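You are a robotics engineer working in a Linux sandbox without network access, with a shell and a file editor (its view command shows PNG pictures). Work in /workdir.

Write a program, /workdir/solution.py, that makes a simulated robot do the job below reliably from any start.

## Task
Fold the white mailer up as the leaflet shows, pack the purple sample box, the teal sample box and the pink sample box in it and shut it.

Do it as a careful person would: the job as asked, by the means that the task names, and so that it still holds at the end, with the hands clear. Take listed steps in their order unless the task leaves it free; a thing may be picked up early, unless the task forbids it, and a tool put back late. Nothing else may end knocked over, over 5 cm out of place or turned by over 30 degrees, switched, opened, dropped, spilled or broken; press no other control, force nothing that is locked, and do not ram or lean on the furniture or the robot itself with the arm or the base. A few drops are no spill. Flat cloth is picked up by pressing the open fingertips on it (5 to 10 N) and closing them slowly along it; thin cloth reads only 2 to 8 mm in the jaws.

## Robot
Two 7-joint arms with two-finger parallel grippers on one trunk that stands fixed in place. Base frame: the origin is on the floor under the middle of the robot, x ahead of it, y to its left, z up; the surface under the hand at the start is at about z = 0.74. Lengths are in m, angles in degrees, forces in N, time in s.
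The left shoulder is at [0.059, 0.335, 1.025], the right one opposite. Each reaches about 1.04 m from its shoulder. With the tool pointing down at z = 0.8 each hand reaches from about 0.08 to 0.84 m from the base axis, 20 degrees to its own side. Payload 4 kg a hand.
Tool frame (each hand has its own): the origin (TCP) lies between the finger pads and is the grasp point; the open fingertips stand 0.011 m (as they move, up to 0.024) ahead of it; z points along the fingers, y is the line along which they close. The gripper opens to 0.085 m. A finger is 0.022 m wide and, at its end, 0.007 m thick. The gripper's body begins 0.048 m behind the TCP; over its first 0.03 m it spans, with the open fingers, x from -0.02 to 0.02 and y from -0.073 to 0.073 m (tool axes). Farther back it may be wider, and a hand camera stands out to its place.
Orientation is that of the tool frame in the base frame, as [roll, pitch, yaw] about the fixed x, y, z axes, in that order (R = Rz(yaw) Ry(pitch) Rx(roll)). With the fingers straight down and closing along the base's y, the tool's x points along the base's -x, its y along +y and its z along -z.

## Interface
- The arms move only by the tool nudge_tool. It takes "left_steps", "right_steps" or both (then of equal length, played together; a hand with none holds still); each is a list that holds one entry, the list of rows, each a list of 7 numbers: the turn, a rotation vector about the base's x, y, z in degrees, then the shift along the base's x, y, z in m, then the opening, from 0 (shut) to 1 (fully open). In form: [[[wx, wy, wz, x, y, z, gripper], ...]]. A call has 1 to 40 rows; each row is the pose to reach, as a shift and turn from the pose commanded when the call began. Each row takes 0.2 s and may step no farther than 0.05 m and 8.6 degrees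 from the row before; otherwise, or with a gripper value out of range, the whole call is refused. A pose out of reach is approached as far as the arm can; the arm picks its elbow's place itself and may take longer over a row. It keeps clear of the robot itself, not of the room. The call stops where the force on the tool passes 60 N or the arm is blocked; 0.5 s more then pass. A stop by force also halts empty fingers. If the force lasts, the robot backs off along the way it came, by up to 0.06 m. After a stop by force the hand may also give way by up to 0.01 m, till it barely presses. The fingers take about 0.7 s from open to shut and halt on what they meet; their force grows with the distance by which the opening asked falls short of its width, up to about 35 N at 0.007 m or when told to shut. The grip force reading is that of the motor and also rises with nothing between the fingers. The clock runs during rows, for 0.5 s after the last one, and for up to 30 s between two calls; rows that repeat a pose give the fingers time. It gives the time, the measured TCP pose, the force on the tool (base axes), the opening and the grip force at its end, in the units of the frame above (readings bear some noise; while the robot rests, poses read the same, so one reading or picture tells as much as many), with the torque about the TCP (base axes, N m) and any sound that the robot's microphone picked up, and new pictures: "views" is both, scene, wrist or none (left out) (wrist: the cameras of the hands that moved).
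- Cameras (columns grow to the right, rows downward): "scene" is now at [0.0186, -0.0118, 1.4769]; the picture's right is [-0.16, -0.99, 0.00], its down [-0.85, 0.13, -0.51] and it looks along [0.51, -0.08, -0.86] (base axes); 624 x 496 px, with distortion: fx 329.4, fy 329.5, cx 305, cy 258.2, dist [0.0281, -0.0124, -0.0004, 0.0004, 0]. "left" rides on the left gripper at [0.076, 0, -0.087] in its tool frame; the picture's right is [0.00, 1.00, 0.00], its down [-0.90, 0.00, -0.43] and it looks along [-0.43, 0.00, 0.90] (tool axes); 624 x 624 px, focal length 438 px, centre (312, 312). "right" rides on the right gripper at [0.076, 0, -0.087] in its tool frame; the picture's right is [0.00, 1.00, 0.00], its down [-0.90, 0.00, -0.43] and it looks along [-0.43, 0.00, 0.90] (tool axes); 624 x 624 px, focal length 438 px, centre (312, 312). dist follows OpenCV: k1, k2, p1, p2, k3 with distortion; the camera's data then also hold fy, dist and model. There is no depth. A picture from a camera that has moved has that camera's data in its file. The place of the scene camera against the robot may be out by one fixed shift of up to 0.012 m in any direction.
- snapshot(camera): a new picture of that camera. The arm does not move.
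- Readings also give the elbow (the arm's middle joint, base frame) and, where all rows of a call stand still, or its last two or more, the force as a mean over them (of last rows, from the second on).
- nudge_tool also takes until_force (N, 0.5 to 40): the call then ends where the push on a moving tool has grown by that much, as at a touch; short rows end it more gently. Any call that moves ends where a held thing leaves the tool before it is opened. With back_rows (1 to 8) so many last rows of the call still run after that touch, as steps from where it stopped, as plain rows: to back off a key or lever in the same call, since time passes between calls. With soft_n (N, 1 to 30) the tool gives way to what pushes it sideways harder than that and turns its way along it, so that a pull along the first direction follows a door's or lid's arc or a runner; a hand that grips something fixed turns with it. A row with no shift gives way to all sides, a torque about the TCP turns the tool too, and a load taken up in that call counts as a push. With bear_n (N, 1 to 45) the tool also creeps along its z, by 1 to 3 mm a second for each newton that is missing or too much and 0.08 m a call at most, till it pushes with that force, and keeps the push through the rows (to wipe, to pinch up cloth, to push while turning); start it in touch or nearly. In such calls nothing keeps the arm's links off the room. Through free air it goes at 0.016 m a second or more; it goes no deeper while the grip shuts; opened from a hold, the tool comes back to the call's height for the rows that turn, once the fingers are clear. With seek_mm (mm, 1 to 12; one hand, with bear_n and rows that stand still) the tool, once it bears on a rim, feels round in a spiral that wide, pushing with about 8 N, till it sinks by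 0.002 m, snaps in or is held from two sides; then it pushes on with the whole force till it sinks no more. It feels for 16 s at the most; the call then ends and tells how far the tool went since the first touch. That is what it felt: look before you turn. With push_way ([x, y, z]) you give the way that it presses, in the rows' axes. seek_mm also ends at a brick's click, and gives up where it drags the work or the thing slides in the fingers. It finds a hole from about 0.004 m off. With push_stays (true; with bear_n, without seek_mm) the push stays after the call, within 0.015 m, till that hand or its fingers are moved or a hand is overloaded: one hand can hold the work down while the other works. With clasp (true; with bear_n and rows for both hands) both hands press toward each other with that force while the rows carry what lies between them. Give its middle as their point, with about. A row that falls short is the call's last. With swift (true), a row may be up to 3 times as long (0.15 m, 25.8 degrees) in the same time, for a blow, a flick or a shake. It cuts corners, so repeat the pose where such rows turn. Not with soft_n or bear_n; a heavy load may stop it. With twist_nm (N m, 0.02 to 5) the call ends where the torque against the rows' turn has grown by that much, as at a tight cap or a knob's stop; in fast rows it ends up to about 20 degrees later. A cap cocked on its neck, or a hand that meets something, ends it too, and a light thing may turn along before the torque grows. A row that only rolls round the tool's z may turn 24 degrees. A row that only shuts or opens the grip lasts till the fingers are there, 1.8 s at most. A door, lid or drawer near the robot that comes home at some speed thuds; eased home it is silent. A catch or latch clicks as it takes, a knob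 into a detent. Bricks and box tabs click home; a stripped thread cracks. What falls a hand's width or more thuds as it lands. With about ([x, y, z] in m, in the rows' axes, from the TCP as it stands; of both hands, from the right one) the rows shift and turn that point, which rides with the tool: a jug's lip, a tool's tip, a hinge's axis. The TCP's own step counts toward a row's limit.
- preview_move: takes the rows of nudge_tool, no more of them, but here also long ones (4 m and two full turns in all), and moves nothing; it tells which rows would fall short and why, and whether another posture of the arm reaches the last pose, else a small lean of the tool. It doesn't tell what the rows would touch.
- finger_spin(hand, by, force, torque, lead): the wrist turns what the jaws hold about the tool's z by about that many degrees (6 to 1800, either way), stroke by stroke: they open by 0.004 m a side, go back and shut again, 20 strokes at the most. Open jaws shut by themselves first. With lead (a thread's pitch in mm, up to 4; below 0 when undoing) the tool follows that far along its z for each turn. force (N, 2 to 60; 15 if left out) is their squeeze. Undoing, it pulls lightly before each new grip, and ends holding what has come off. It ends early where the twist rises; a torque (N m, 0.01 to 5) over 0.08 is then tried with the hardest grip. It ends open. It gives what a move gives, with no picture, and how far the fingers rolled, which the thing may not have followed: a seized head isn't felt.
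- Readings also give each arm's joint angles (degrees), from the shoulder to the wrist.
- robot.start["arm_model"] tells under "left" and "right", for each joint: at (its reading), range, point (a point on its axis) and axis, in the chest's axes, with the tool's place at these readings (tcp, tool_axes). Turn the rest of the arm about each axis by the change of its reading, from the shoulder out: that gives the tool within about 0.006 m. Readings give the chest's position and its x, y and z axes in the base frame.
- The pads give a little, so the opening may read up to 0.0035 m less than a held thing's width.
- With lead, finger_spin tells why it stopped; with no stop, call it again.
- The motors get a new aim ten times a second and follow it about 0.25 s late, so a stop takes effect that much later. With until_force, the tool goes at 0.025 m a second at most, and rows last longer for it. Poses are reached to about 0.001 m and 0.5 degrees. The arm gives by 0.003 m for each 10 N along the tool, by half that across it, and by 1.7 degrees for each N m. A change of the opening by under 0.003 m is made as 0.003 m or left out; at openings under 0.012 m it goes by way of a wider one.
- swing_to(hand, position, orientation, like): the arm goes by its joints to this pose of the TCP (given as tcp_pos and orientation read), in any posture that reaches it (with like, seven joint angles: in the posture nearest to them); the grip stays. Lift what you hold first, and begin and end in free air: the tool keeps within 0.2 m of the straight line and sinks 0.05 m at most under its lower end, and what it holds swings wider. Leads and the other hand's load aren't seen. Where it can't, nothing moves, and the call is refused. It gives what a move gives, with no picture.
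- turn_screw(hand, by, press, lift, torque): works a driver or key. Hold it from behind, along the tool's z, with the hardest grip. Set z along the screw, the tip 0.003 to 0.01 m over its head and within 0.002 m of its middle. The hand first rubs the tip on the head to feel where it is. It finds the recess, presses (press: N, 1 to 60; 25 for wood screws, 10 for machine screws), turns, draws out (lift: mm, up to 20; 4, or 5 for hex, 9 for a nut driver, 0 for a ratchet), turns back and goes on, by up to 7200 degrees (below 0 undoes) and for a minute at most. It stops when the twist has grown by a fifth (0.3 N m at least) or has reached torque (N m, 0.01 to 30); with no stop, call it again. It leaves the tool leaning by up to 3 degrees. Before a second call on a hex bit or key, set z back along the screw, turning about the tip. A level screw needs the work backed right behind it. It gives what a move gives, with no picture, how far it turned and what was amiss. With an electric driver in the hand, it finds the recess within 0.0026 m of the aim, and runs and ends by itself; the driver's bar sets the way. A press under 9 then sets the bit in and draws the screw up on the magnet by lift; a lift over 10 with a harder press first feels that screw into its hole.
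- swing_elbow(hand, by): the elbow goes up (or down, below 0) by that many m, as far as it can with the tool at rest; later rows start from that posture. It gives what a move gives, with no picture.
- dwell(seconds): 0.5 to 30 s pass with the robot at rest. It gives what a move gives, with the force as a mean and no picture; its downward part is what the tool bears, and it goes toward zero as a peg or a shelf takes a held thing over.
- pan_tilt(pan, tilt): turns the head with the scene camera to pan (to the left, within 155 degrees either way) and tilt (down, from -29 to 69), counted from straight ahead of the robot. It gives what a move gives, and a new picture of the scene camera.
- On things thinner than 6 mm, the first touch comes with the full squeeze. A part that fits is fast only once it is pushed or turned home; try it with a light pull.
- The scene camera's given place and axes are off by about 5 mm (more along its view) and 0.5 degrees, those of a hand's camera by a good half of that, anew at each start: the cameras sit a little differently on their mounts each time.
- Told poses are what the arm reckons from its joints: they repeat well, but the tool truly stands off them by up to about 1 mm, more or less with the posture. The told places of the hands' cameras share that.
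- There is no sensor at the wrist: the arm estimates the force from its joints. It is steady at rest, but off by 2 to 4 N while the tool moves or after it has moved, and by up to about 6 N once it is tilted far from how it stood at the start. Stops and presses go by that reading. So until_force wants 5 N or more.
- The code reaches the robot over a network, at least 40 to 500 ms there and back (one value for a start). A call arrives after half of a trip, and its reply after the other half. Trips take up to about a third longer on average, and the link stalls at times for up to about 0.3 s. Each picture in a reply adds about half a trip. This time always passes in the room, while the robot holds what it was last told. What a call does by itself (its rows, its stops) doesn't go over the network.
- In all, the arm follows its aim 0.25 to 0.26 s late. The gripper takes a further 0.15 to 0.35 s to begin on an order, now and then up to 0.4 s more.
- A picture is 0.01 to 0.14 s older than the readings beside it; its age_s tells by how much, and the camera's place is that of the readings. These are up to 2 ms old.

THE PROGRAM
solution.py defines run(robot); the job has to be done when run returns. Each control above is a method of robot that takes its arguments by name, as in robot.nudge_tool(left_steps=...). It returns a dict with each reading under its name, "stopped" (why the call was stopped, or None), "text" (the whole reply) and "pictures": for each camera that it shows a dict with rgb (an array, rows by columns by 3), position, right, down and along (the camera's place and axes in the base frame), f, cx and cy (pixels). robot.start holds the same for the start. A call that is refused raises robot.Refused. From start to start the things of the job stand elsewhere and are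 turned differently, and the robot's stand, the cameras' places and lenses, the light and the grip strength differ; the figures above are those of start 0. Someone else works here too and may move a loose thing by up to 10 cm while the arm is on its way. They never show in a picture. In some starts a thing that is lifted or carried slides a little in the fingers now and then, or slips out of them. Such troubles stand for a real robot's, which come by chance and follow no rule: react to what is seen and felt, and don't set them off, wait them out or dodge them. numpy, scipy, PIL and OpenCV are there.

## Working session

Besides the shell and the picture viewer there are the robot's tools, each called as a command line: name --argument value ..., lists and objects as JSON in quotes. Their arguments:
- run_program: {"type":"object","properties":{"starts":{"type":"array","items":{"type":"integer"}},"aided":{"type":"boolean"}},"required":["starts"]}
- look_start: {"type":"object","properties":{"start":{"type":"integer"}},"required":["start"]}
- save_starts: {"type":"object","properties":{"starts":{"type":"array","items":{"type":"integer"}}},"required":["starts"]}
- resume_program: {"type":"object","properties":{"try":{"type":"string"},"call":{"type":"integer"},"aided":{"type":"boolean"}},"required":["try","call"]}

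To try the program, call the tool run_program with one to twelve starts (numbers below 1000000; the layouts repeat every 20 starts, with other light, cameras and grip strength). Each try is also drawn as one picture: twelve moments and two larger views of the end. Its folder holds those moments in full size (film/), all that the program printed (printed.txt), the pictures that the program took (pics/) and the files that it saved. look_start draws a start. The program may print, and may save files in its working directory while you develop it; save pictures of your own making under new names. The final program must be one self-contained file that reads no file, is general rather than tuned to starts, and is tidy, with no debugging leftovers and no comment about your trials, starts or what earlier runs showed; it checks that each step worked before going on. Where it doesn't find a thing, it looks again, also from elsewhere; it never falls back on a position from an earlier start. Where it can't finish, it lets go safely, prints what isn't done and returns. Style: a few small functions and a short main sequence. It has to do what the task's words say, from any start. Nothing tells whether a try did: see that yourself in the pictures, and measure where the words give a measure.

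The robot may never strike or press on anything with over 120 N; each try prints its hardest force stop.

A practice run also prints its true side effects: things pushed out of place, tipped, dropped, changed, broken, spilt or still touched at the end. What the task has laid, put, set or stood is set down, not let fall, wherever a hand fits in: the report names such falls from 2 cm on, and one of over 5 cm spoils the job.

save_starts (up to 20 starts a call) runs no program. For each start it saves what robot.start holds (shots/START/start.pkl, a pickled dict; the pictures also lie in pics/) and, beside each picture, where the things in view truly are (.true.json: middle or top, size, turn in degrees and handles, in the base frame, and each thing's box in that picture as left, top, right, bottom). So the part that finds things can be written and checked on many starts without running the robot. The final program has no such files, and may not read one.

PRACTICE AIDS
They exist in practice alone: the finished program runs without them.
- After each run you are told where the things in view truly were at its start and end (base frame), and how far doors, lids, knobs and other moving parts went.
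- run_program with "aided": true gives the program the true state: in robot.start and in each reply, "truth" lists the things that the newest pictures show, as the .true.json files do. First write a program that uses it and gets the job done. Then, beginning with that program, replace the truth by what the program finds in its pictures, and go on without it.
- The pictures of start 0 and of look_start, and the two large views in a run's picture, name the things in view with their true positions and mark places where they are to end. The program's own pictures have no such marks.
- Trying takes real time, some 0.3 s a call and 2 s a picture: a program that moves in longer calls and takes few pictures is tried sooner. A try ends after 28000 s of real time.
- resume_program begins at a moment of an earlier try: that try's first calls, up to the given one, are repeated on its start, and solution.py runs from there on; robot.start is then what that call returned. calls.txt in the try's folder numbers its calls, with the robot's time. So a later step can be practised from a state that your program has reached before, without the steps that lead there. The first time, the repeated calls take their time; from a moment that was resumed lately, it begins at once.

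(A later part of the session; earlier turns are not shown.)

```bash
cd /workdir; cat > solution.py <<'EOF'
import numpy as np, cv2, json
from scipy.spatial.transform import Rotation as Rot
def pose(r,h):
    return np.array(r[h+'_tcp_pos']), Rot.from_euler('xyz',r[h+'_orientation'],degrees=True)
def goto(robot,r,h,p,R,g=1.0,views='none'):
    p0,R0=pose(r,h)
    w=(R*R0.inv()).as_rotvec(degrees=True); d=np.array(p)-p0
    n=int(max(np.linalg.norm(d)/0.04,np.linalg.norm(w)/8,1))+1
    rows=[[*(w*k/n),*(d*k/n),g] for k in range(1,n+1)]
    rows+= [rows[-1]]
    return robot.nudge_tool(**{h+'_steps':[[list(map(float,x)) for x in rows]]},views=views)
DOWN=Rot.from_euler('xyz',[180,0,180],degrees=True)
def run(robot):
    r=robot.start
    print([m for m in dir(robot) if not m.startswith('_')])
    r=goto(robot,r,'right',[0.45,-0.35,1.05],DOWN)
    R=Rot.from_euler('y',-35,degrees=True)*DOWN
    for p in ([0.53,0.0,1.0],[0.66,0.07,0.98],[0.66,-0.08,0.98],[0.63,0.07,0.89],[0.63,-0.08,0.89]):
        r=goto(robot,r,'left',p,R,views='wrist')
        print(r['text'])
    R=Rot.from_euler('y',25,degrees=True)*DOWN
    for p in ([0.35,0.0,1.05],[0.3,0.1,0.86],[0.25,-0.08,0.86],[0.45,-0.05,0.9]):
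        r=goto(robot,r,'left',p,R,views='both')
        print(r['text'])
        print(json.dumps(r.get('truth'))[:300])
EOF
```

```text
(no output)
```

run_program --starts '[0]' --aided true

```text
start 0: the program ran to its end; ended at 22 s after 10 calls; force stops 0; side effects: none; picture: runs/002_start0/film.png
truly, at the start (base frame, m): white mailer middle [0.348, -0.003, 0.741], turned -114.0 degrees; purple sample box middle [0.557, 0.227, 0.748], turned -35.0 degrees; white mailer inside top [0.352, -0.005, 0.743], turned -114.0 degrees; teal sample box middle [0.587, 0.12, 0.748], turned 122.0 degrees; pink sample box middle [0.464, -0.257, 0.748], turned -82.0 degrees; white mailer right lid wing middle [0.466, -0.167, 0.741], turned to 0.0 degrees (shut 90.0, open 0.0); white mailer left inner wall middle [0.426, 0.169, 0.741], turned to 0.0 degrees (shut 90.0, open 0.0); white mailer tuck flap middle [0.583, -0.109, 0.741], turned to -0.0 degrees (shut 90.0, open 0.0); white mailer lid middle [0.507, -0.075, 0.741], turned to -0.0 degrees (shut 90.0, open 0.0); white mailer left wall top middle [0.412, 0.138, 0.741], turned to 0.0 degrees (shut 90.0, open 0.0); white mailer right back ear middle [0.382, -0.139, 0.741], turned to 0.0 degrees (shut 90.0, open 0.0); white mailer left back ear middle [0.472, 0.061, 0.741], turned to 0.0 degrees (shut 90.0, open 0.0); white mailer left outer wall middle [0.398, 0.106, 0.741], turned to -0.0 degrees (shut 90.0, open 0.0); white mailer back wall middle [0.429, -0.04, 0.741], turned to -0.0 degrees (shut 90.0, open 0.0); white mailer left lid wing middle [0.549, 0.016, 0.741], turned to 0.0 degrees (shut 90.0, open 0.0); white mailer left front ear middle [0.314, 0.132, 0.741], turned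 to -0.0 degrees (shut 90.0, open 0.0)
truly, at the end (base frame, m): white mailer middle [0.348, -0.003, 0.741], turned -114.0 degrees; purple sample box middle [0.557, 0.227, 0.748], turned -35.0 degrees; white mailer inside top [0.352, -0.005, 0.743], turned -114.0 degrees; teal sample box middle [0.587, 0.12, 0.748], turned 122.0 degrees; pink sample box middle [0.464, -0.257, 0.748], turned -82.0 degrees; white mailer back wall middle [0.429, -0.04, 0.741], turned to -0.0 degrees (shut 90.0, open 0.0); white mailer lid middle [0.507, -0.075, 0.741], turned to -0.0 degrees (shut 90.0, open 0.0); white mailer right back ear middle [0.382, -0.139, 0.741], turned to 0.0 degrees (shut 90.0, open 0.0); white mailer left back ear middle [0.472, 0.061, 0.741], turned to 0.0 degrees (shut 90.0, open 0.0); white mailer right lid wing middle [0.466, -0.167, 0.741], turned to 0.0 degrees (shut 90.0, open 0.0); white mailer left lid wing middle [0.549, 0.016, 0.741], turned to 0.0 degrees (shut 90.0, open 0.0); white mailer tuck flap middle [0.583, -0.109, 0.741], turned to -0.0 degrees (shut 90.0, open 0.0); white mailer right outer wall middle [0.299, -0.113, 0.741], turned to -0.0 degrees (shut 90.0, open 0.0); white mailer left outer wall middle [0.398, 0.106, 0.741], turned to -0.0 degrees (shut 90.0, open 0.0); white mailer right wall top middle [0.285, -0.145, 0.741], turned to 0.0 degrees (shut 90.0, open 0.0); white mailer left wall top middle [0.412, 0.138, 0.741], turned to 0.0 degrees (shut 90.0, open 0.0)
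truly, parts that move: white mailer right lid wing turns from 90 (shut) to 0 (open) degrees: 0 at the start, 0 to 0 on the way, 0 at the end; white mailer left inner wall turns from 90 (shut) to 0 (open) degrees: 0 at the start, 0 to 0 on the way, 0 at the end; white mailer tuck flap turns from 90 (shut) to 0 (open) degrees: -0 at the start, -0 to -0 on the way, -0 at the end; white mailer lid turns from 90 (shut) to 0 (open) degrees: -0 at the start, -0 to -0 on the way, -0 at the end; white mailer left wall top turns from 90 (shut) to 0 (open) degrees: 0 at the start, 0 to 0 on the way, 0 at the end; white mailer right back ear turns from 90 (shut) to 0 (open) degrees: 0 at the start, 0 to 0 on the way, 0 at the end; white mailer left back ear turns from 90 (shut) to 0 (open) degrees: 0 at the start, 0 to 0 on the way, 0 at the end; white mailer left outer wall turns from 90 (shut) to 0 (open) degrees: -0 at the start, -0 to -0 on the way, -0 at the end
e": [0.348, -0.003, 0.741], "size": [0.176, 0.113, 0.003], "yaw": -114.0, "tilt": 0, "foot_top_z": [0.74, 0.743]}, {"name": "purple sample box", "centre": [0.557, 0.227, 0.748], "size": [0.07, 0.045, 0.017], "yaw": -35.0, "tilt": 0, "foot_top_z": [0.74, 0.757]}, {"nam
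clock: 19.2
left_tcp_pos: [0.2504, -0.0806, 0.8594]
left_orientation: [-179.8, -25.1, 179.9]
left_wrist_force: [0.7, 0.0, 0.2]
left_ft_torque: [0.0, 0.09, 0.15]
left_finger_gap: 0.0852
left_finger_force: 0.1
left_joint angles: [31.1, 47.4, -36.4, 87.2, 4.6, 64.7, 117.0]
left_elbow: [0.3268, 0.1771, 1.3121]
right_tcp_pos: [0.4495, -0.3501, 1.0498]
right_orientation: [180.0, 0.0, -180.0]
right_wrist_force: [1.8, -2.1, -0.8]
right_ft_torque: [0.17, 0.02, 0.05]
right_finger_gap: 0.0852
right_finger_force: 0.0
right_joint angles: [-43.6, 19.4, -55.3, 91.2, 16.2, 77.9, 166.4]
right_elbow: [0.1519, -0.4289, 1.423]
left joints allow a turn about the tool's z of: [110.0, -340.0]
chest position: [0.0001, 0.0002, 1.0248]
chest axes: [[1.0, -0.0001, 0.0], [0.0001, 1.0, 0.0], [0.0, 0.0, 1.0]]
head pan, tilt: [-9.0, 59.2]
[{"name": "white mailer", "centre": [0.348, -0.003, 0.741], "size": [0.176, 0.113, 0.003], "yaw": -114.0, "tilt": 0, "foot_top_z": [0.74, 0.743]}, {"name": "purple sample box", "centre": [0.557, 0.227, 0.748], "size": [0.07, 0.045, 0.017], "yaw": -35.0, "tilt": 0, "foot_top_z": [0.74, 0.757]}, {"nam
clock: 21.6
left_tcp_pos: [0.4501, -0.0495, 0.9003]
left_orientation: [-179.7, -25.1, 179.9]
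left_wrist_force: [1.1, -1.2, 0.9]
left_ft_torque: [0.16, 0.03, 0.08]
left_finger_gap: 0.0852
left_finger_force: 0.1
left_joint angles: [24.3, 58.3, -32.4, 51.0, 8.8, 93.4, 132.1]
left_elbow: [0.387, 0.189, 1.2487]
right_tcp_pos: [0.4496, -0.35, 1.0498]
right_orientation: [180.0, 0.0, -180.0]
right_wrist_force: [1.9, -2.2, -1.2]
right_ft_torque: [0.2, 0.02, 0.05]
right_finger_gap: 0.0852
right_finger_force: 0.0
right_joint angles: [-43.6, 19.4, -55.3, 91.2, 16.2, 77.9, 166.3]
right_elbow: [0.1519, -0.4289, 1.423]
left joints allow a turn about the tool's z of: [50.0, -340.0]
chest position: [0.0001, 0.0002, 1.0248]
chest axes: [[1.0, 0.0, 0.0], [0.0, 1.0, 0.0], [0.0, 0.0, 1.0]]
head pan, tilt: [-9.0, 59.2]
[{"name": "white mailer", "centre": [0.348, -0.003, 0.741], "size": [0.176, 0.113, 0.003], "yaw": -114.0, "tilt": 0, "foot_top_z": [0.74, 0.743]}, {"name": "purple sample box", "centre": [0.557, 0.227, 0.748], "size": [0.07, 0.045, 0.017], "yaw": -35.0, "tilt": 0, "foot_top_z": [0.74, 0.757]}, {"nam
```

```bash
cd /workdir; ls -R runs/002_start0 | head -60; cat runs/002_start0/calls.txt; head -3 runs/002_start0/printed.txt; python3 -c "
import cv2,glob,numpy as np
f=sorted(glob.glob('runs/002_start0/pics/*left.png'));print(f)
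ims=[cv2.imread(x)[::-1,::-1] for x in f]
if len(ims)>9: ims=ims[1:]
cv2.imwrite('tmp/a.png',np.vstack([np.hstack(ims[1:3]),np.hstack(ims[3:5])]))
cv2.imwrite('tmp/b.png',np.vstack([np.hstack(ims[5:7]),np.hstack(ims[7:9])]))
"
```

```text
runs/002_start0:
calls.txt
film
film.png
pics
printed.txt
solution.py

runs/002_start0/film:
00_0s.png
01_6s.png
02_6s.png
03_12s.png
04_15s.png
05_15s.png
06_17s.png
07_17s.png
08_19s.png
09_22s.png
10_22s.png
11_22s.png

runs/002_start0/pics:
000_left.json
000_left.png
000_right.json
000_right.png
000_scene.json
000_scene.png
002_left.json
002_left.png
003_left.json
003_left.png
005_left.json
005_left.png
006_left.json
006_left.png
007_left.json
007_left.png
009_left.json
009_left.png
009_scene.json
009_scene.png
010_left.json
010_left.png
010_scene.json
010_scene.png
011_left.json
011_left.png
011_scene.json
011_scene.png
012_left.json
012_left.png
012_scene.json
012_scene.png
1 1.9 s nudge_tool
2 3.9 s nudge_tool
3 5.8 s nudge_tool
4 7.8 s nudge_tool
5 10.0 s nudge_tool
6 11.8 s nudge_tool
7 14.7 s nudge_tool
8 17.1 s nudge_tool
9 19.2 s nudge_tool
10 21.6 s nudge_tool
['Refused', 'start']
clock: 3.9
left_tcp_pos: [0.5299, -0.0007, 1.0003]
['runs/002_start0/pics/000_left.png', 'runs/002_start0/pics/002_left.png', 'runs/002_start0/pics/003_left.png', 'runs/002_start0/pics/005_left.png', 'runs/002_start0/pics/006_left.png', 'runs/002_start0/pics/007_left.png', 'runs/002_start0/pics/009_left.png', 'runs/002_start0/pics/010_left.png', 'runs/002_start0/pics/011_left.png', 'runs/002_start0/pics/012_left.png']
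```

View /workdir/tmp/a.png

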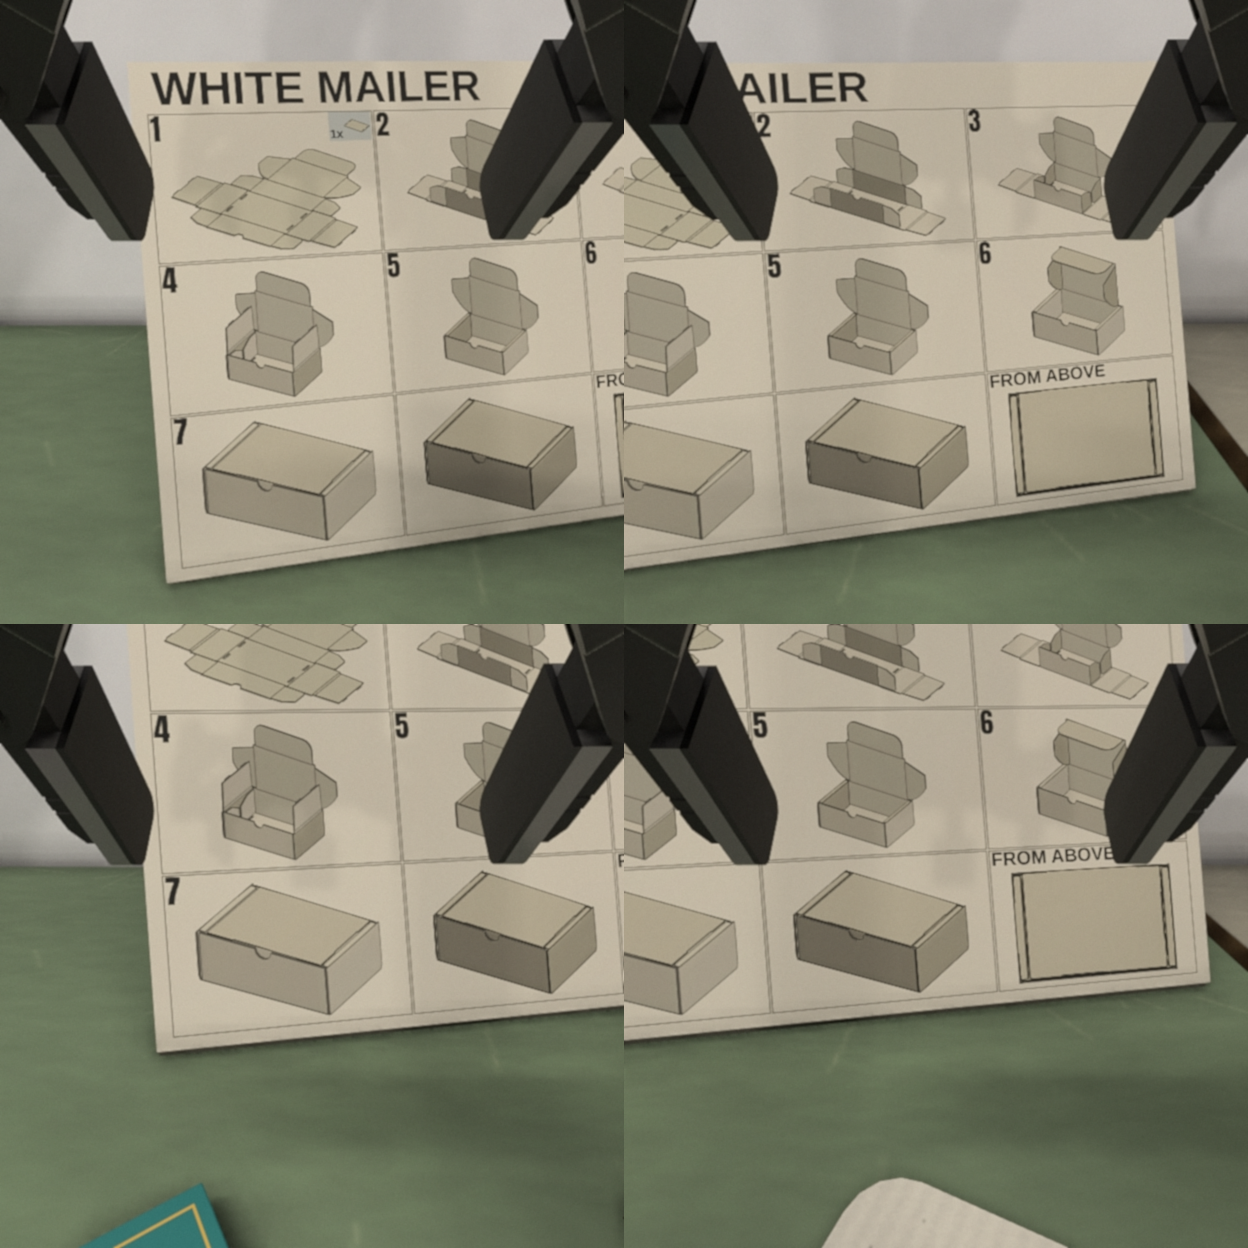

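View /workdir/tmp/b.png

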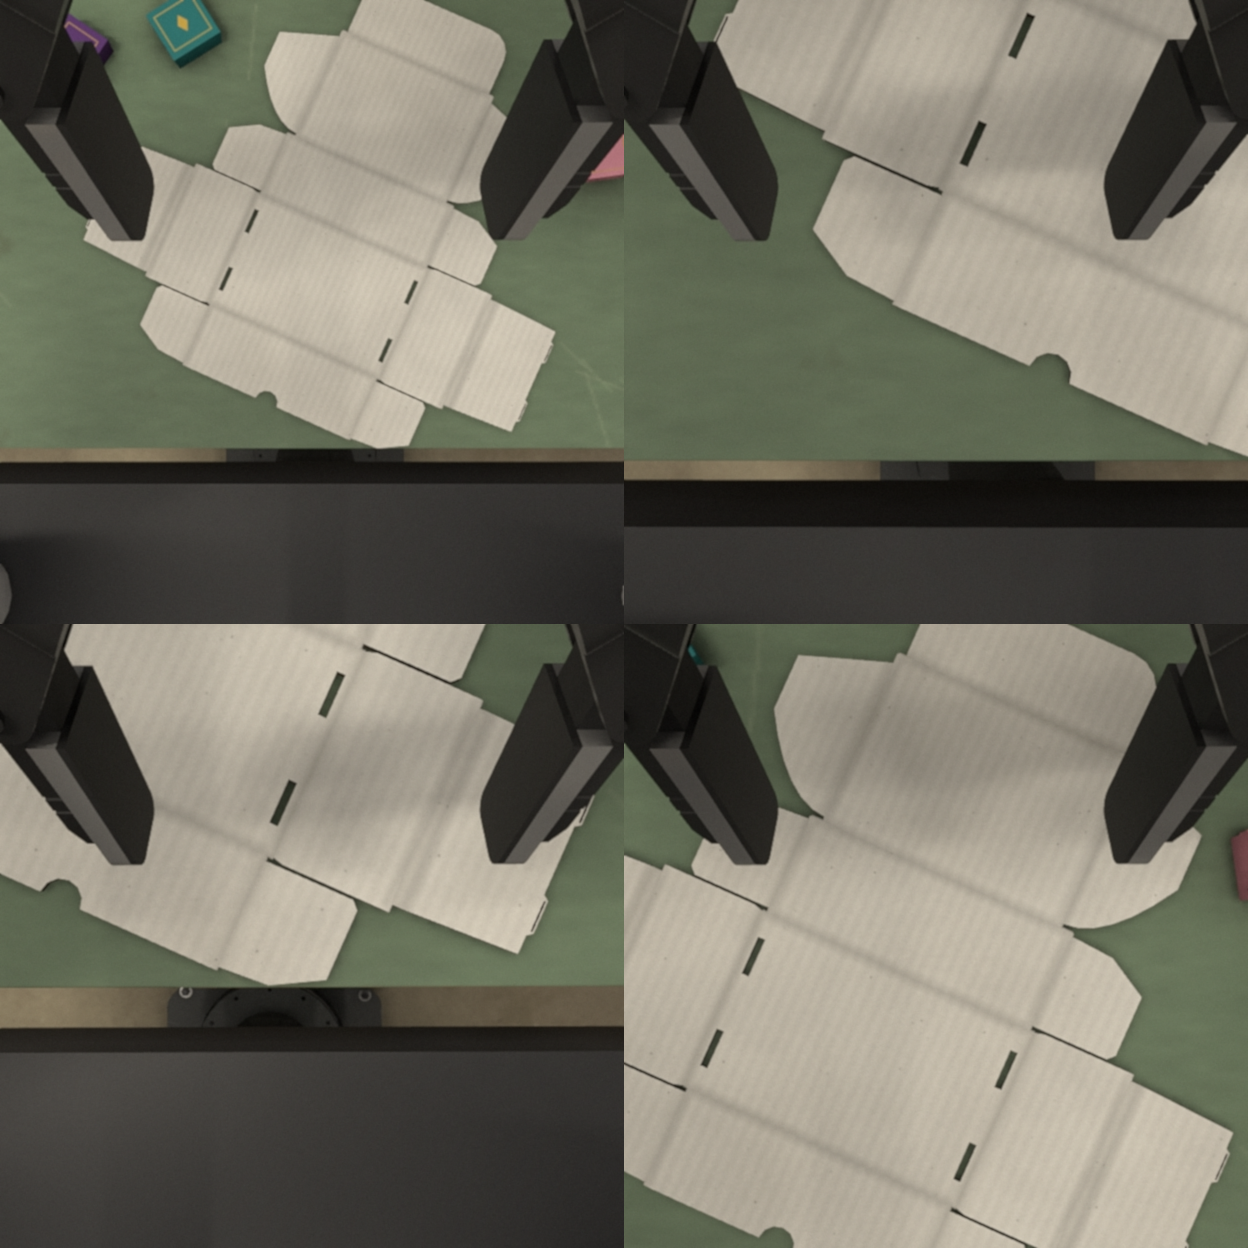

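```bash
cd /workdir; cat > tmp/rect.py <<'EOF'
import cv2,json,numpy as np
def load(f):
    c=json.load(open(f+'.json')); c={k:np.array(v) if isinstance(v,list) else v for k,v in c.items()}; c['rgb']=cv2.imread(f+'.png')[...,::-1]; return c
def proj(c,P):
    d=P-c['position']; z=d@c['along']; x=d@c['right']/z; y=d@c['down']/z
    if 'dist' in c:
        k1,k2,p1,p2,k3=c['dist']; r=x*x+y*y; s=1+k1*r+k2*r*r+k3*r**3
        x,y=x*s+2*p1*x*y+p2*(r+2*x*x), y*s+p1*(r+2*y*y)+2*p2*x*y
    return np.stack([c['f']*x+c['cx'],c.get('fy',c['f'])*y+c['cy']],-1)
def rect(c,ctr,yaw,x0,x1,y0,y1,res,z=0.743):
    X,Y=np.meshgrid(np.arange(x0,x1,res),np.arange(y1,y0,-res))
    a=np.radians(yaw)
    P=np.stack([ctr[0]+X*np.cos(a)-Y*np.sin(a),ctr[1]+X*np.sin(a)+Y*np.cos(a),X*0+z],-1)
    uv=(proj(c,P)-0.5).astype(np.float32)
    return cv2.remap(np.ascontiguousarray(c['rgb']),uv[...,0],uv[...,1],cv2.INTER_CUBIC)
def grid(im,x0,x1,y0,y1,res,step=0.01):
    im=im.copy(); o=im.copy()
    for x in np.arange(np.ceil(x0/step)*step,x1,step):
        u=int(round((x-x0)/res)); cv2.line(o,(u,0),(u,im.shape[0]),(255,0,0) if round(x*1000)%50==0 else (0,0,255),1)
        if round(x*1000)%50==0: cv2.putText(im,str(round(x*1000)),(u,12),0,.45,(255,255,0),1)
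    for y in np.arange(np.ceil(y0/step)*step,y1,step):
        v=int(round((y1-y)/res)); cv2.line(o,(0,v),(im.shape[1],v),(255,0,0) if round(y*1000)%50==0 else (0,0,255),1)
        if round(y*1000)%50==0: cv2.putText(im,str(round(y*1000)),(0,v),0,.45,(255,255,0),1)
    return cv2.addWeighted(im,.75,o,.25,0)
if __name__=='__main__':
    b=(-0.24,0.24,-0.13,0.30,0.0004)
    ims=[rect(load(f'runs/002_start0/pics/{n}_left'),[0.348,-0.003],-114,*b) for n in ('009','010','011','012')]
    o=ims[0].copy()
    for i in (3,1,2):
        m=ims[i].min(-1)>70
        m=cv2.erode(cv2.dilate(m.astype(np.uint8),np.ones((15,15))),np.ones((3,3)))>0
        m&=cv2.erode((ims[i][...,1]>75).astype(np.uint8),np.ones((1,1)))>0
        o[m]=ims[i][m]
    cv2.imwrite('tmp/a.png',grid(o,*b)[...,::-1])
EOF
python3 tmp/rect.py
```

```text
(no output)
```

View /workdir/tmp/a.png

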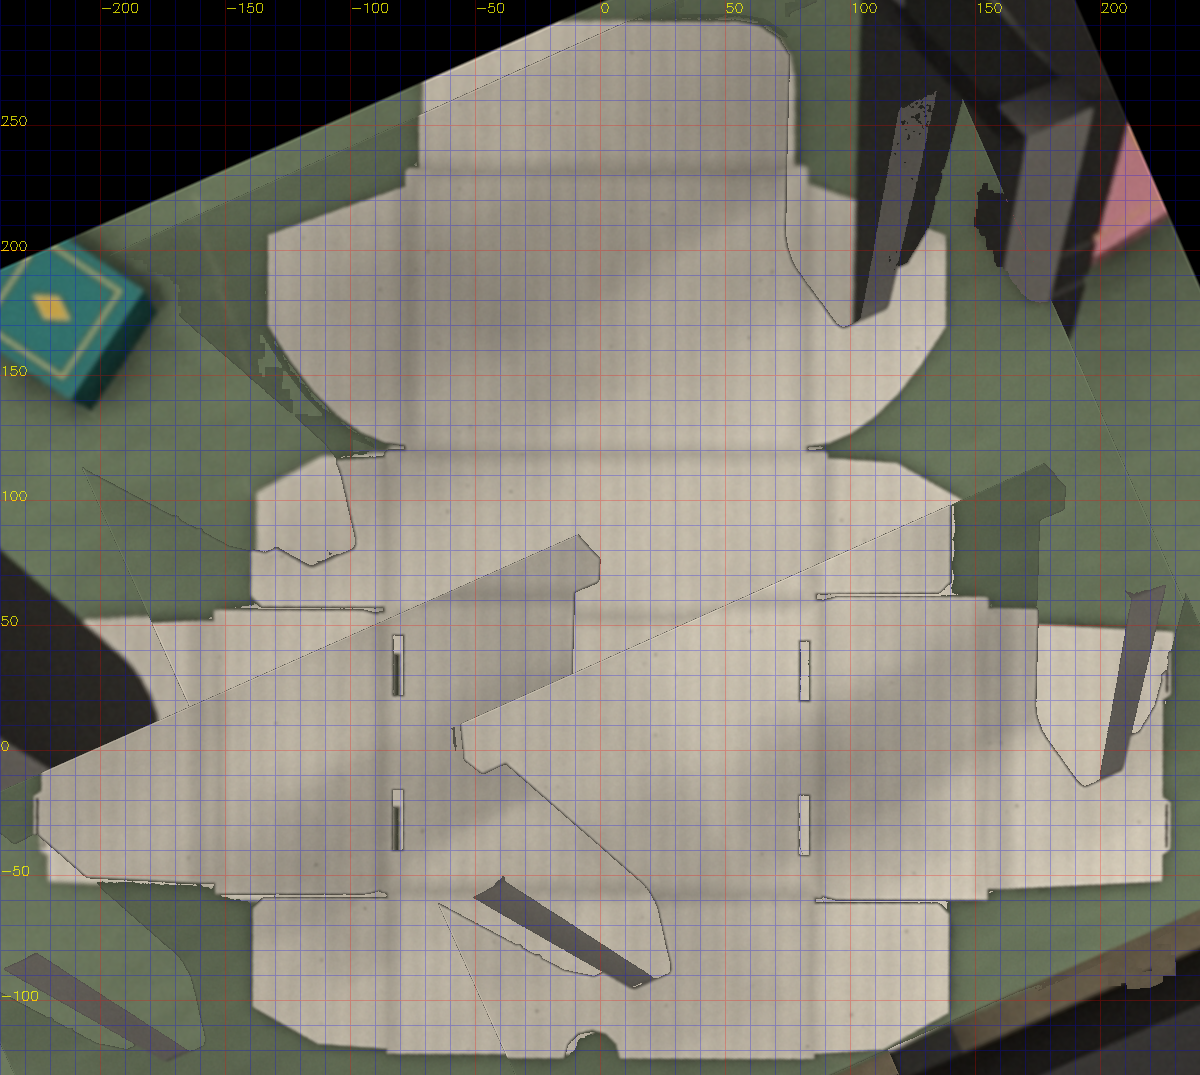

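```bash
cd /workdir; mkdir -p dev; cat > dev/lib.py <<'EOF'
import numpy as np, cv2, json
from scipy.spatial.transform import Rotation as Rot
np.set_printoptions(precision=1,suppress=True,linewidth=200)
HANDS=('left','right')
def rot(axis,deg): return Rot.from_rotvec(np.asarray(axis,float)/np.linalg.norm(axis)*deg,degrees=True)
X,Y,Z=np.eye(3)
def tool(cam,lean=0,toward=0):
    """fingers down, camera side toward azimuth cam, body leaning toward azimuth toward"""
    a=np.radians(toward)
    return rot([-np.sin(a),np.cos(a),0],lean)*rot(Z,cam)*rot(X,180)
def reach(gap):
    return np.sqrt(57.1**2-(gap/2-4.9)**2)-32.6
class Rig:
    def __init__(s,robot):
        s.robot=robot; s.r=robot.start; s.cmd={}; s.gap={}
        s.o=np.zeros(3); s.F=Rot.identity()
        for h in HANDS:
            s.sync(h); g=s.r[h+'_finger_gap']*1000; s.gap[h]=85 if g>84 else (0 if g<5 else g)
    def frame(s,x,y,yaw,z=740): s.o=np.array([x,y,z],float); s.F=rot(Z,yaw)
    def meas(s,h): return np.array(s.r[h+'_tcp_pos'])*1000, Rot.from_euler('xyz',s.r[h+'_orientation'],degrees=True)
    def sync(s,h): s.cmd[h]=s.meas(h)
    def local(s,h,pr):
        p,R=pr; return s.F.inv().apply(p+R.apply(Z)*reach(s.gap[h])-s.o), s.F.inv()*R
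    def tip(s,h): return s.local(h,s.meas(h))[0]
    def at(s,h): return s.local(h,s.cmd[h])
    def force(s,h): return s.F.inv().apply(s.r[h+'_wrist_force'])
    def path(s,h,pts,v,w):
        p,R=s.at(h); g=s.gap[h]; out=[]
        for q in pts:
            if not isinstance(q,tuple) or np.isscalar(q[0]): q=(q,)
            p1=np.array(q[0],float) if q[0] is not None else p
            R1=q[1] if len(q)>1 and q[1] is not None else R
            g1=q[2] if len(q)>2 else g
            rv=(R1*R.inv()).as_rotvec(degrees=True)
            n=max(1,int(np.ceil(max(np.linalg.norm(p1-p)/v,np.linalg.norm(rv)/w,abs(g1-g)/25))))
            for k in range(1,n+1):
                t=k/n; gk=g+(g1-g)*t; Rk=s.F*Rot.from_rotvec(rv*t,degrees=True)*R
                out.append((s.o+s.F.apply(p+(p1-p)*t)-Rk.apply(Z)*reach(gk),Rk,gk))
            p,R,g=p1,R1,g1
        return out
    def go(s,left=None,right=None,v=35,w=8,**kw):
        P={h:s.path(h,q,v,w) for h,q in (('left',left),('right',right)) if q}
        n=max(map(len,P.values()))
        for h in P: P[h]+=[P[h][-1]]*(n-len(P[h]))
        i=0
        while i<n:
            j=min(n,i+40)
            for h in P:
                for k in range(i,j):
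                    if (P[h][k][1]*s.cmd[h][1].inv()).magnitude()>2.9: j=k; break
            a={}
            for h in P:
                p0,R0=s.cmd[h]
                a[h+'_steps']=[[[*map(float,(R*R0.inv()).as_rotvec(degrees=True)),*map(float,(p-p0)/1000),float(min(1,max(0,g/85)))] for p,R,g in P[h][i:j]]]
            s.r=s.robot.nudge_tool(**a,**kw)
            for h in P: s.cmd[h]=P[h][j-1][:2]; s.gap[h]=P[h][j-1][2]
            extra=[l for l in s.r['text'].split('\n') if not l.startswith(('clock','left_','right_','chest','head','left joints','right joints'))]
            if extra: print('   !',' | '.join(extra)[:300])
            if s.r['stopped']:
                for h in P: s.sync(h)
                return s.r['stopped']
            i=j
    def show(s,tag='',hands=HANDS):
        print(f"[{s.r['clock']:.0f}s] {tag}",*[f"{h[0].upper()} tip{s.tip(h)} err{s.tip(h)-s.at(h)[0]} F{s.force(h)} g{s.r[h+'_finger_gap']*1000:.1f}" for h in hands])
    def truth(s,tag='',cams=('scene',)):
        T={}
        for c in cams:
            r=s.robot.snapshot(camera=c)
            for t in r.get('truth') or []: T[t['name']]=t
        ab=lambda n:''.join(w[0] for w in n.split()[2:]).upper() if len(n.split())>3 else 'LID'
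        m=T.get('white mailer')
        pos=(s.F.inv().apply(np.array(m['centre'])*1000-s.o),m['yaw'],m['tilt']) if m else None
        print('  T',tag,*(pos or ()),' '.join(f"{ab(n)}={t['now']:.0f}" for n,t in sorted(T.items()) if 'now' in t and abs(t['now'])>0.5))
        return T
def true_frame(g):
    m=[t for t in g.robot.start['truth'] if t['name']=='white mailer'][0]
    g.frame(m['centre'][0]*1000,m['centre'][1]*1000,m['yaw'])
EOF
cat > dev/e1.py <<'EOF'
def run(robot):
    g=Rig(robot)
    # gripper silhouettes
    g.go(left=[([450,120,950],tool(-90))],right=[([450,-180,950],tool(180))])
    g.go(left=[([450,60,1000],tool(-90,64.5,90)*rot(Z,0),85)])
    for gap in (85,0):
        g.go(right=[([450,-180,950],tool(180),gap)]); robot.snapshot(camera='left'); g.show('x')
    g.go(right=[([450,-180,950],tool(90),0)]); robot.snapshot(camera='left')
    g.go(right=[([450,-180,950],tool(90),85)]); robot.snapshot(camera='left')
    g.go(right=[([450,-180,950],tool(90),40)]); robot.snapshot(camera='left')
    print(g.r['text'])
EOF
cat > dev/mk <<'EOF'
#!/bin/sh
cd /workdir; cat dev/lib.py "$@" > solution.py; python3 -m py_compile solution.py
EOF
chmod +x dev/mk; sed -i 's/tool(-90,64.5,90)\*rot(Z,0)/tool(-90,115.5,90)/; s/\[450,60,1000\]/[450,60,990]/' dev/e1.py; sed -i 's/tool(-90,115.5,90)/tool(-90,90,90)/' dev/e1.py; dev/mk dev/e1.py
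```

```text
(no output)
```

run_program --starts '[0]' --aided true

```text
start 0: the program ran to its end; ended at 18 s after 12 calls; force stops 0; side effects: none; picture: runs/003_start0/film.png
truly, at the start (base frame, m): white mailer middle [0.348, -0.003, 0.741], turned -114.0 degrees; purple sample box middle [0.557, 0.227, 0.748], turned -35.0 degrees; white mailer inside top [0.352, -0.005, 0.743], turned -114.0 degrees; teal sample box middle [0.587, 0.12, 0.748], turned 122.0 degrees; pink sample box middle [0.464, -0.257, 0.748], turned -82.0 degrees; white mailer right lid wing middle [0.466, -0.167, 0.741], turned to 0.0 degrees (shut 90.0, open 0.0); white mailer left inner wall middle [0.426, 0.169, 0.741], turned to 0.0 degrees (shut 90.0, open 0.0); white mailer tuck flap middle [0.583, -0.109, 0.741], turned to -0.0 degrees (shut 90.0, open 0.0); white mailer lid middle [0.507, -0.075, 0.741], turned to -0.0 degrees (shut 90.0, open 0.0); white mailer left wall top middle [0.412, 0.138, 0.741], turned to 0.0 degrees (shut 90.0, open 0.0); white mailer right back ear middle [0.382, -0.139, 0.741], turned to 0.0 degrees (shut 90.0, open 0.0); white mailer left back ear middle [0.472, 0.061, 0.741], turned to 0.0 degrees (shut 90.0, open 0.0); white mailer left outer wall middle [0.398, 0.106, 0.741], turned to -0.0 degrees (shut 90.0, open 0.0); white mailer back wall middle [0.429, -0.04, 0.741], turned to -0.0 degrees (shut 90.0, open 0.0); white mailer left lid wing middle [0.549, 0.016, 0.741], turned to 0.0 degrees (shut 90.0, open 0.0); white mailer left front ear middle [0.314, 0.132, 0.741], turned to -0.0 degrees (shut 90.0, open 0.0)
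truly, at the end (base frame, m): white mailer middle [0.348, -0.003, 0.741], turned -114.0 degrees; purple sample box middle [0.557, 0.227, 0.748], turned -35.0 degrees; white mailer inside top [0.352, -0.005, 0.743], turned -114.0 degrees; teal sample box middle [0.587, 0.12, 0.748], turned 122.0 degrees; pink sample box middle [0.464, -0.257, 0.748], turned -82.0 degrees; white mailer right lid wing middle [0.466, -0.167, 0.741], turned to 0.0 degrees (shut 90.0, open 0.0); white mailer right back ear middle [0.382, -0.139, 0.741], turned to 0.0 degrees (shut 90.0, open 0.0); white mailer left back ear middle [0.472, 0.061, 0.741], turned to 0.0 degrees (shut 90.0, open 0.0); white mailer left outer wall middle [0.398, 0.106, 0.741], turned to -0.0 degrees (shut 90.0, open 0.0); white mailer lid middle [0.507, -0.075, 0.741], turned to -0.0 degrees (shut 90.0, open 0.0); white mailer left wall top middle [0.412, 0.138, 0.741], turned to 0.0 degrees (shut 90.0, open 0.0); white mailer left inner wall middle [0.426, 0.169, 0.741], turned to 0.0 degrees (shut 90.0, open 0.0); white mailer back wall middle [0.429, -0.04, 0.741], turned to -0.0 degrees (shut 90.0, open 0.0); white mailer left lid wing middle [0.549, 0.016, 0.741], turned to 0.0 degrees (shut 90.0, open 0.0); white mailer tuck flap middle [0.583, -0.109, 0.741], turned to -0.0 degrees (shut 90.0, open 0.0); white mailer right outer wall middle [0.299, -0.113, 0.741], turned to -0.0 degrees (shut 90.0, open 0.0)
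truly, parts that move: white mailer right lid wing turns from 90 (shut) to 0 (open) degrees: 0 at the start, 0 to 0 on the way, 0 at the end; white mailer left inner wall turns from 90 (shut) to 0 (open) degrees: 0 at the start, 0 to 0 on the way, 0 at the end; white mailer tuck flap turns from 90 (shut) to 0 (open) degrees: -0 at the start, -0 to -0 on the way, -0 at the end; white mailer lid turns from 90 (shut) to 0 (open) degrees: -0 at the start, -0 to -0 on the way, -0 at the end; white mailer left wall top turns from 90 (shut) to 0 (open) degrees: 0 at the start, 0 to 0 on the way, 0 at the end; white mailer right back ear turns from 90 (shut) to 0 (open) degrees: 0 at the start, 0 to 0 on the way, 0 at the end; white mailer left back ear turns from 90 (shut) to 0 (open) degrees: 0 at the start, 0 to 0 on the way, 0 at the end; white mailer left outer wall turns from 90 (shut) to 0 (open) degrees: -0 at the start, -0 to -0 on the way, -0 at the end
[7s] x L tip[450.3  60.3 990.4] err[0.3 0.3 0.4] F[-0.5  0.6  1.9] g85.2 R tip[ 449.6 -180.4  949.6] err[-0.4 -0.4 -0.4] F[ 1.8  0.  -1.5] g85.2
[10s] x L tip[450.2  60.3 990.4] err[0.2 0.3 0.4] F[-0.5  0.5  1.8] g85.2 R tip[ 449.7 -179.8  950. ] err[-0.3  0.2  0. ] F[ 3.1  0.  -2.5] g0.0
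clock: 17.6
left_tcp_pos: [0.4502, 0.0707, 0.9904]
left_orientation: [72.2, -89.9, 17.8]
left_wrist_force: [-0.7, 0.6, 1.9]
left_ft_torque: [0.25, 0.1, 0.18]
left_finger_gap: 0.0852
left_finger_force: 0.1
left_joint angles: [-43.4, 69.2, -56.6, 115.7, -58.2, 45.3, 150.3]
left_elbow: [0.339, 0.6049, 1.1791]
right_tcp_pos: [0.4501, -0.1805, 0.9725]
right_orientation: [179.8, 0.1, 90.2]
right_wrist_force: [1.5, -0.7, -1.4]
right_ft_torque: [0.11, 0.14, 0.12]
right_finger_gap: 0.04
right_finger_force: 0.1
right_joint angles: [-0.2, 21.7, -29.1, 97.0, 11.7, 64.3, 57.8]
right_elbow: [0.2119, -0.337, 1.4171]
right joints allow a turn about the tool's z of: [310.0, -170.0]
chest position: [0.0001, 0.0002, 1.0248]
chest axes: [[1.0, 0.0, 0.0], [0.0, 1.0, 0.0], [0.0, 0.0, 1.0]]
head pan, tilt: [-9.0, 59.2]
```

```bash
cd /workdir; cat > tmp/sil.py <<'EOF'
import sys,glob; sys.path.insert(0,'tmp')
from rect import *
f=sorted(glob.glob('runs/003_start0/pics/*left.png'))[1:]
out=[]
for n,gap in zip(f,(85,0,0,85,40)):
    c=load(n[:-4]); b=(-0.11,0.11,-0.02,0.24,0.0006)
    Xg,Yg=np.meshgrid(np.arange(b[0],b[1],b[4]),np.arange(b[3],b[2],-b[4]))
    P=np.stack([0.45-Xg,Xg*0-0.18,0.95+Yg],-1)
    uv=(proj(c,P)-0.5).astype(np.float32)
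    im=cv2.remap(np.ascontiguousarray(c['rgb']),uv[...,0],uv[...,1],cv2.INTER_CUBIC)
    im=(255*(im/255.)**0.6).astype(np.uint8)
    out.append(grid(im,*b))
cv2.imwrite('tmp/a.png',np.hstack(out)[...,::-1])
EOF
python3 tmp/sil.py
```

```text
(no output)
```

View /workdir/tmp/a.png

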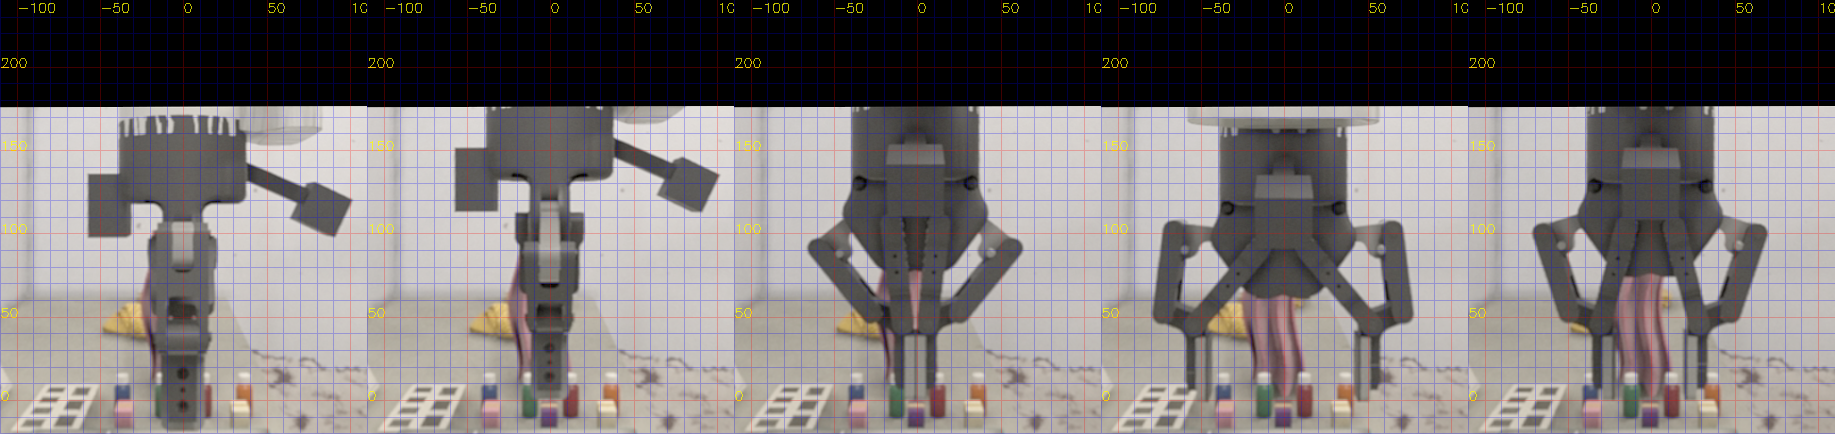

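```bash
cd /workdir; sed -i 's/b=(-0.11,0.11,-0.02,0.24,0.0006)/b=(-0.08,0.08,-0.02,0.12,0.00022)/; s/np.hstack(out)/np.hstack(out[1:4:1][:0]+[out[2],out[3]])/' tmp/sil.py; python3 tmp/sil.py
cat > dev/e2.py <<'EOF'
def run(robot):
    g=Rig(robot); true_frame(g)
    # holder: left hand on the base
    HL=tool(135,35,160); WR=tool(-90)
    g.go(left=[([-30,20,150],HL,0)],right=[([200,-100,200],tool(0),0)])
    g.go(left=[([-30,20,30],)],right=[([45,-130,120],WR),([45,-130,15],)])
    g.sync('left'); g.sync('right')
    g.go(left=[[-30,20,12]],right=[[45,-130,6]]); g.show('pre')
    for z in (8,6,4,2,0,-1):
        g.go(left=[[-30,20,z+3]],right=[[45,-130,z-1 if z>0 else 0]]); g.show(f'z{z}')
    g.truth('held')
    g.go(right=[[45,-140,3]]); g.show('back')
EOF
cat > dev/e2.py <<'EOF'
def run(robot):
    g=Rig(robot); true_frame(g)
    HL=tool(135,35,160); WR=tool(-45+0)
    WR=tool(90)
    g.go(left=[([-30,20,150],HL,0)],right=[([200,-100,200],tool(180),0)])
    g.go(left=[([-30,20,30],)],right=[([45,-140,120],tool(180)),([45,-140,15],)])
    g.sync('left'); g.sync('right')
    g.go(left=[[-30,20,12]],right=[[45,-140,6]]); g.show('pre')
    for z in (8,6,4,2,0,-1):
        g.go(left=[[-30,20,z+3]],right=[[45,-140,max(z-3,-2)]]); g.show(f'z{z}')
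    g.truth('held')
    g.go(right=[[45,-140,0.5]]); g.show('up')
    for y in (-132,-130,-128,-127,-126,-125):
        g.go(right=[[45,y,0.5]]); g.show(f'y{y}')
    g.truth('pushed')
    for y,z in ((-124.5,5),(-123,10),(-120,15),(-110,22),(-95,30),(-80,35),(-68,35)):
        g.go(right=[[45,y,z]],v=5); g.show(f'y{y}',['right']); g.truth()
    g.go(right=[[45,-135,35]]); g.truth('released')
    print(g.r['text'])
EOF
dev/mk dev/e2.py
```

```text
(no output)
```

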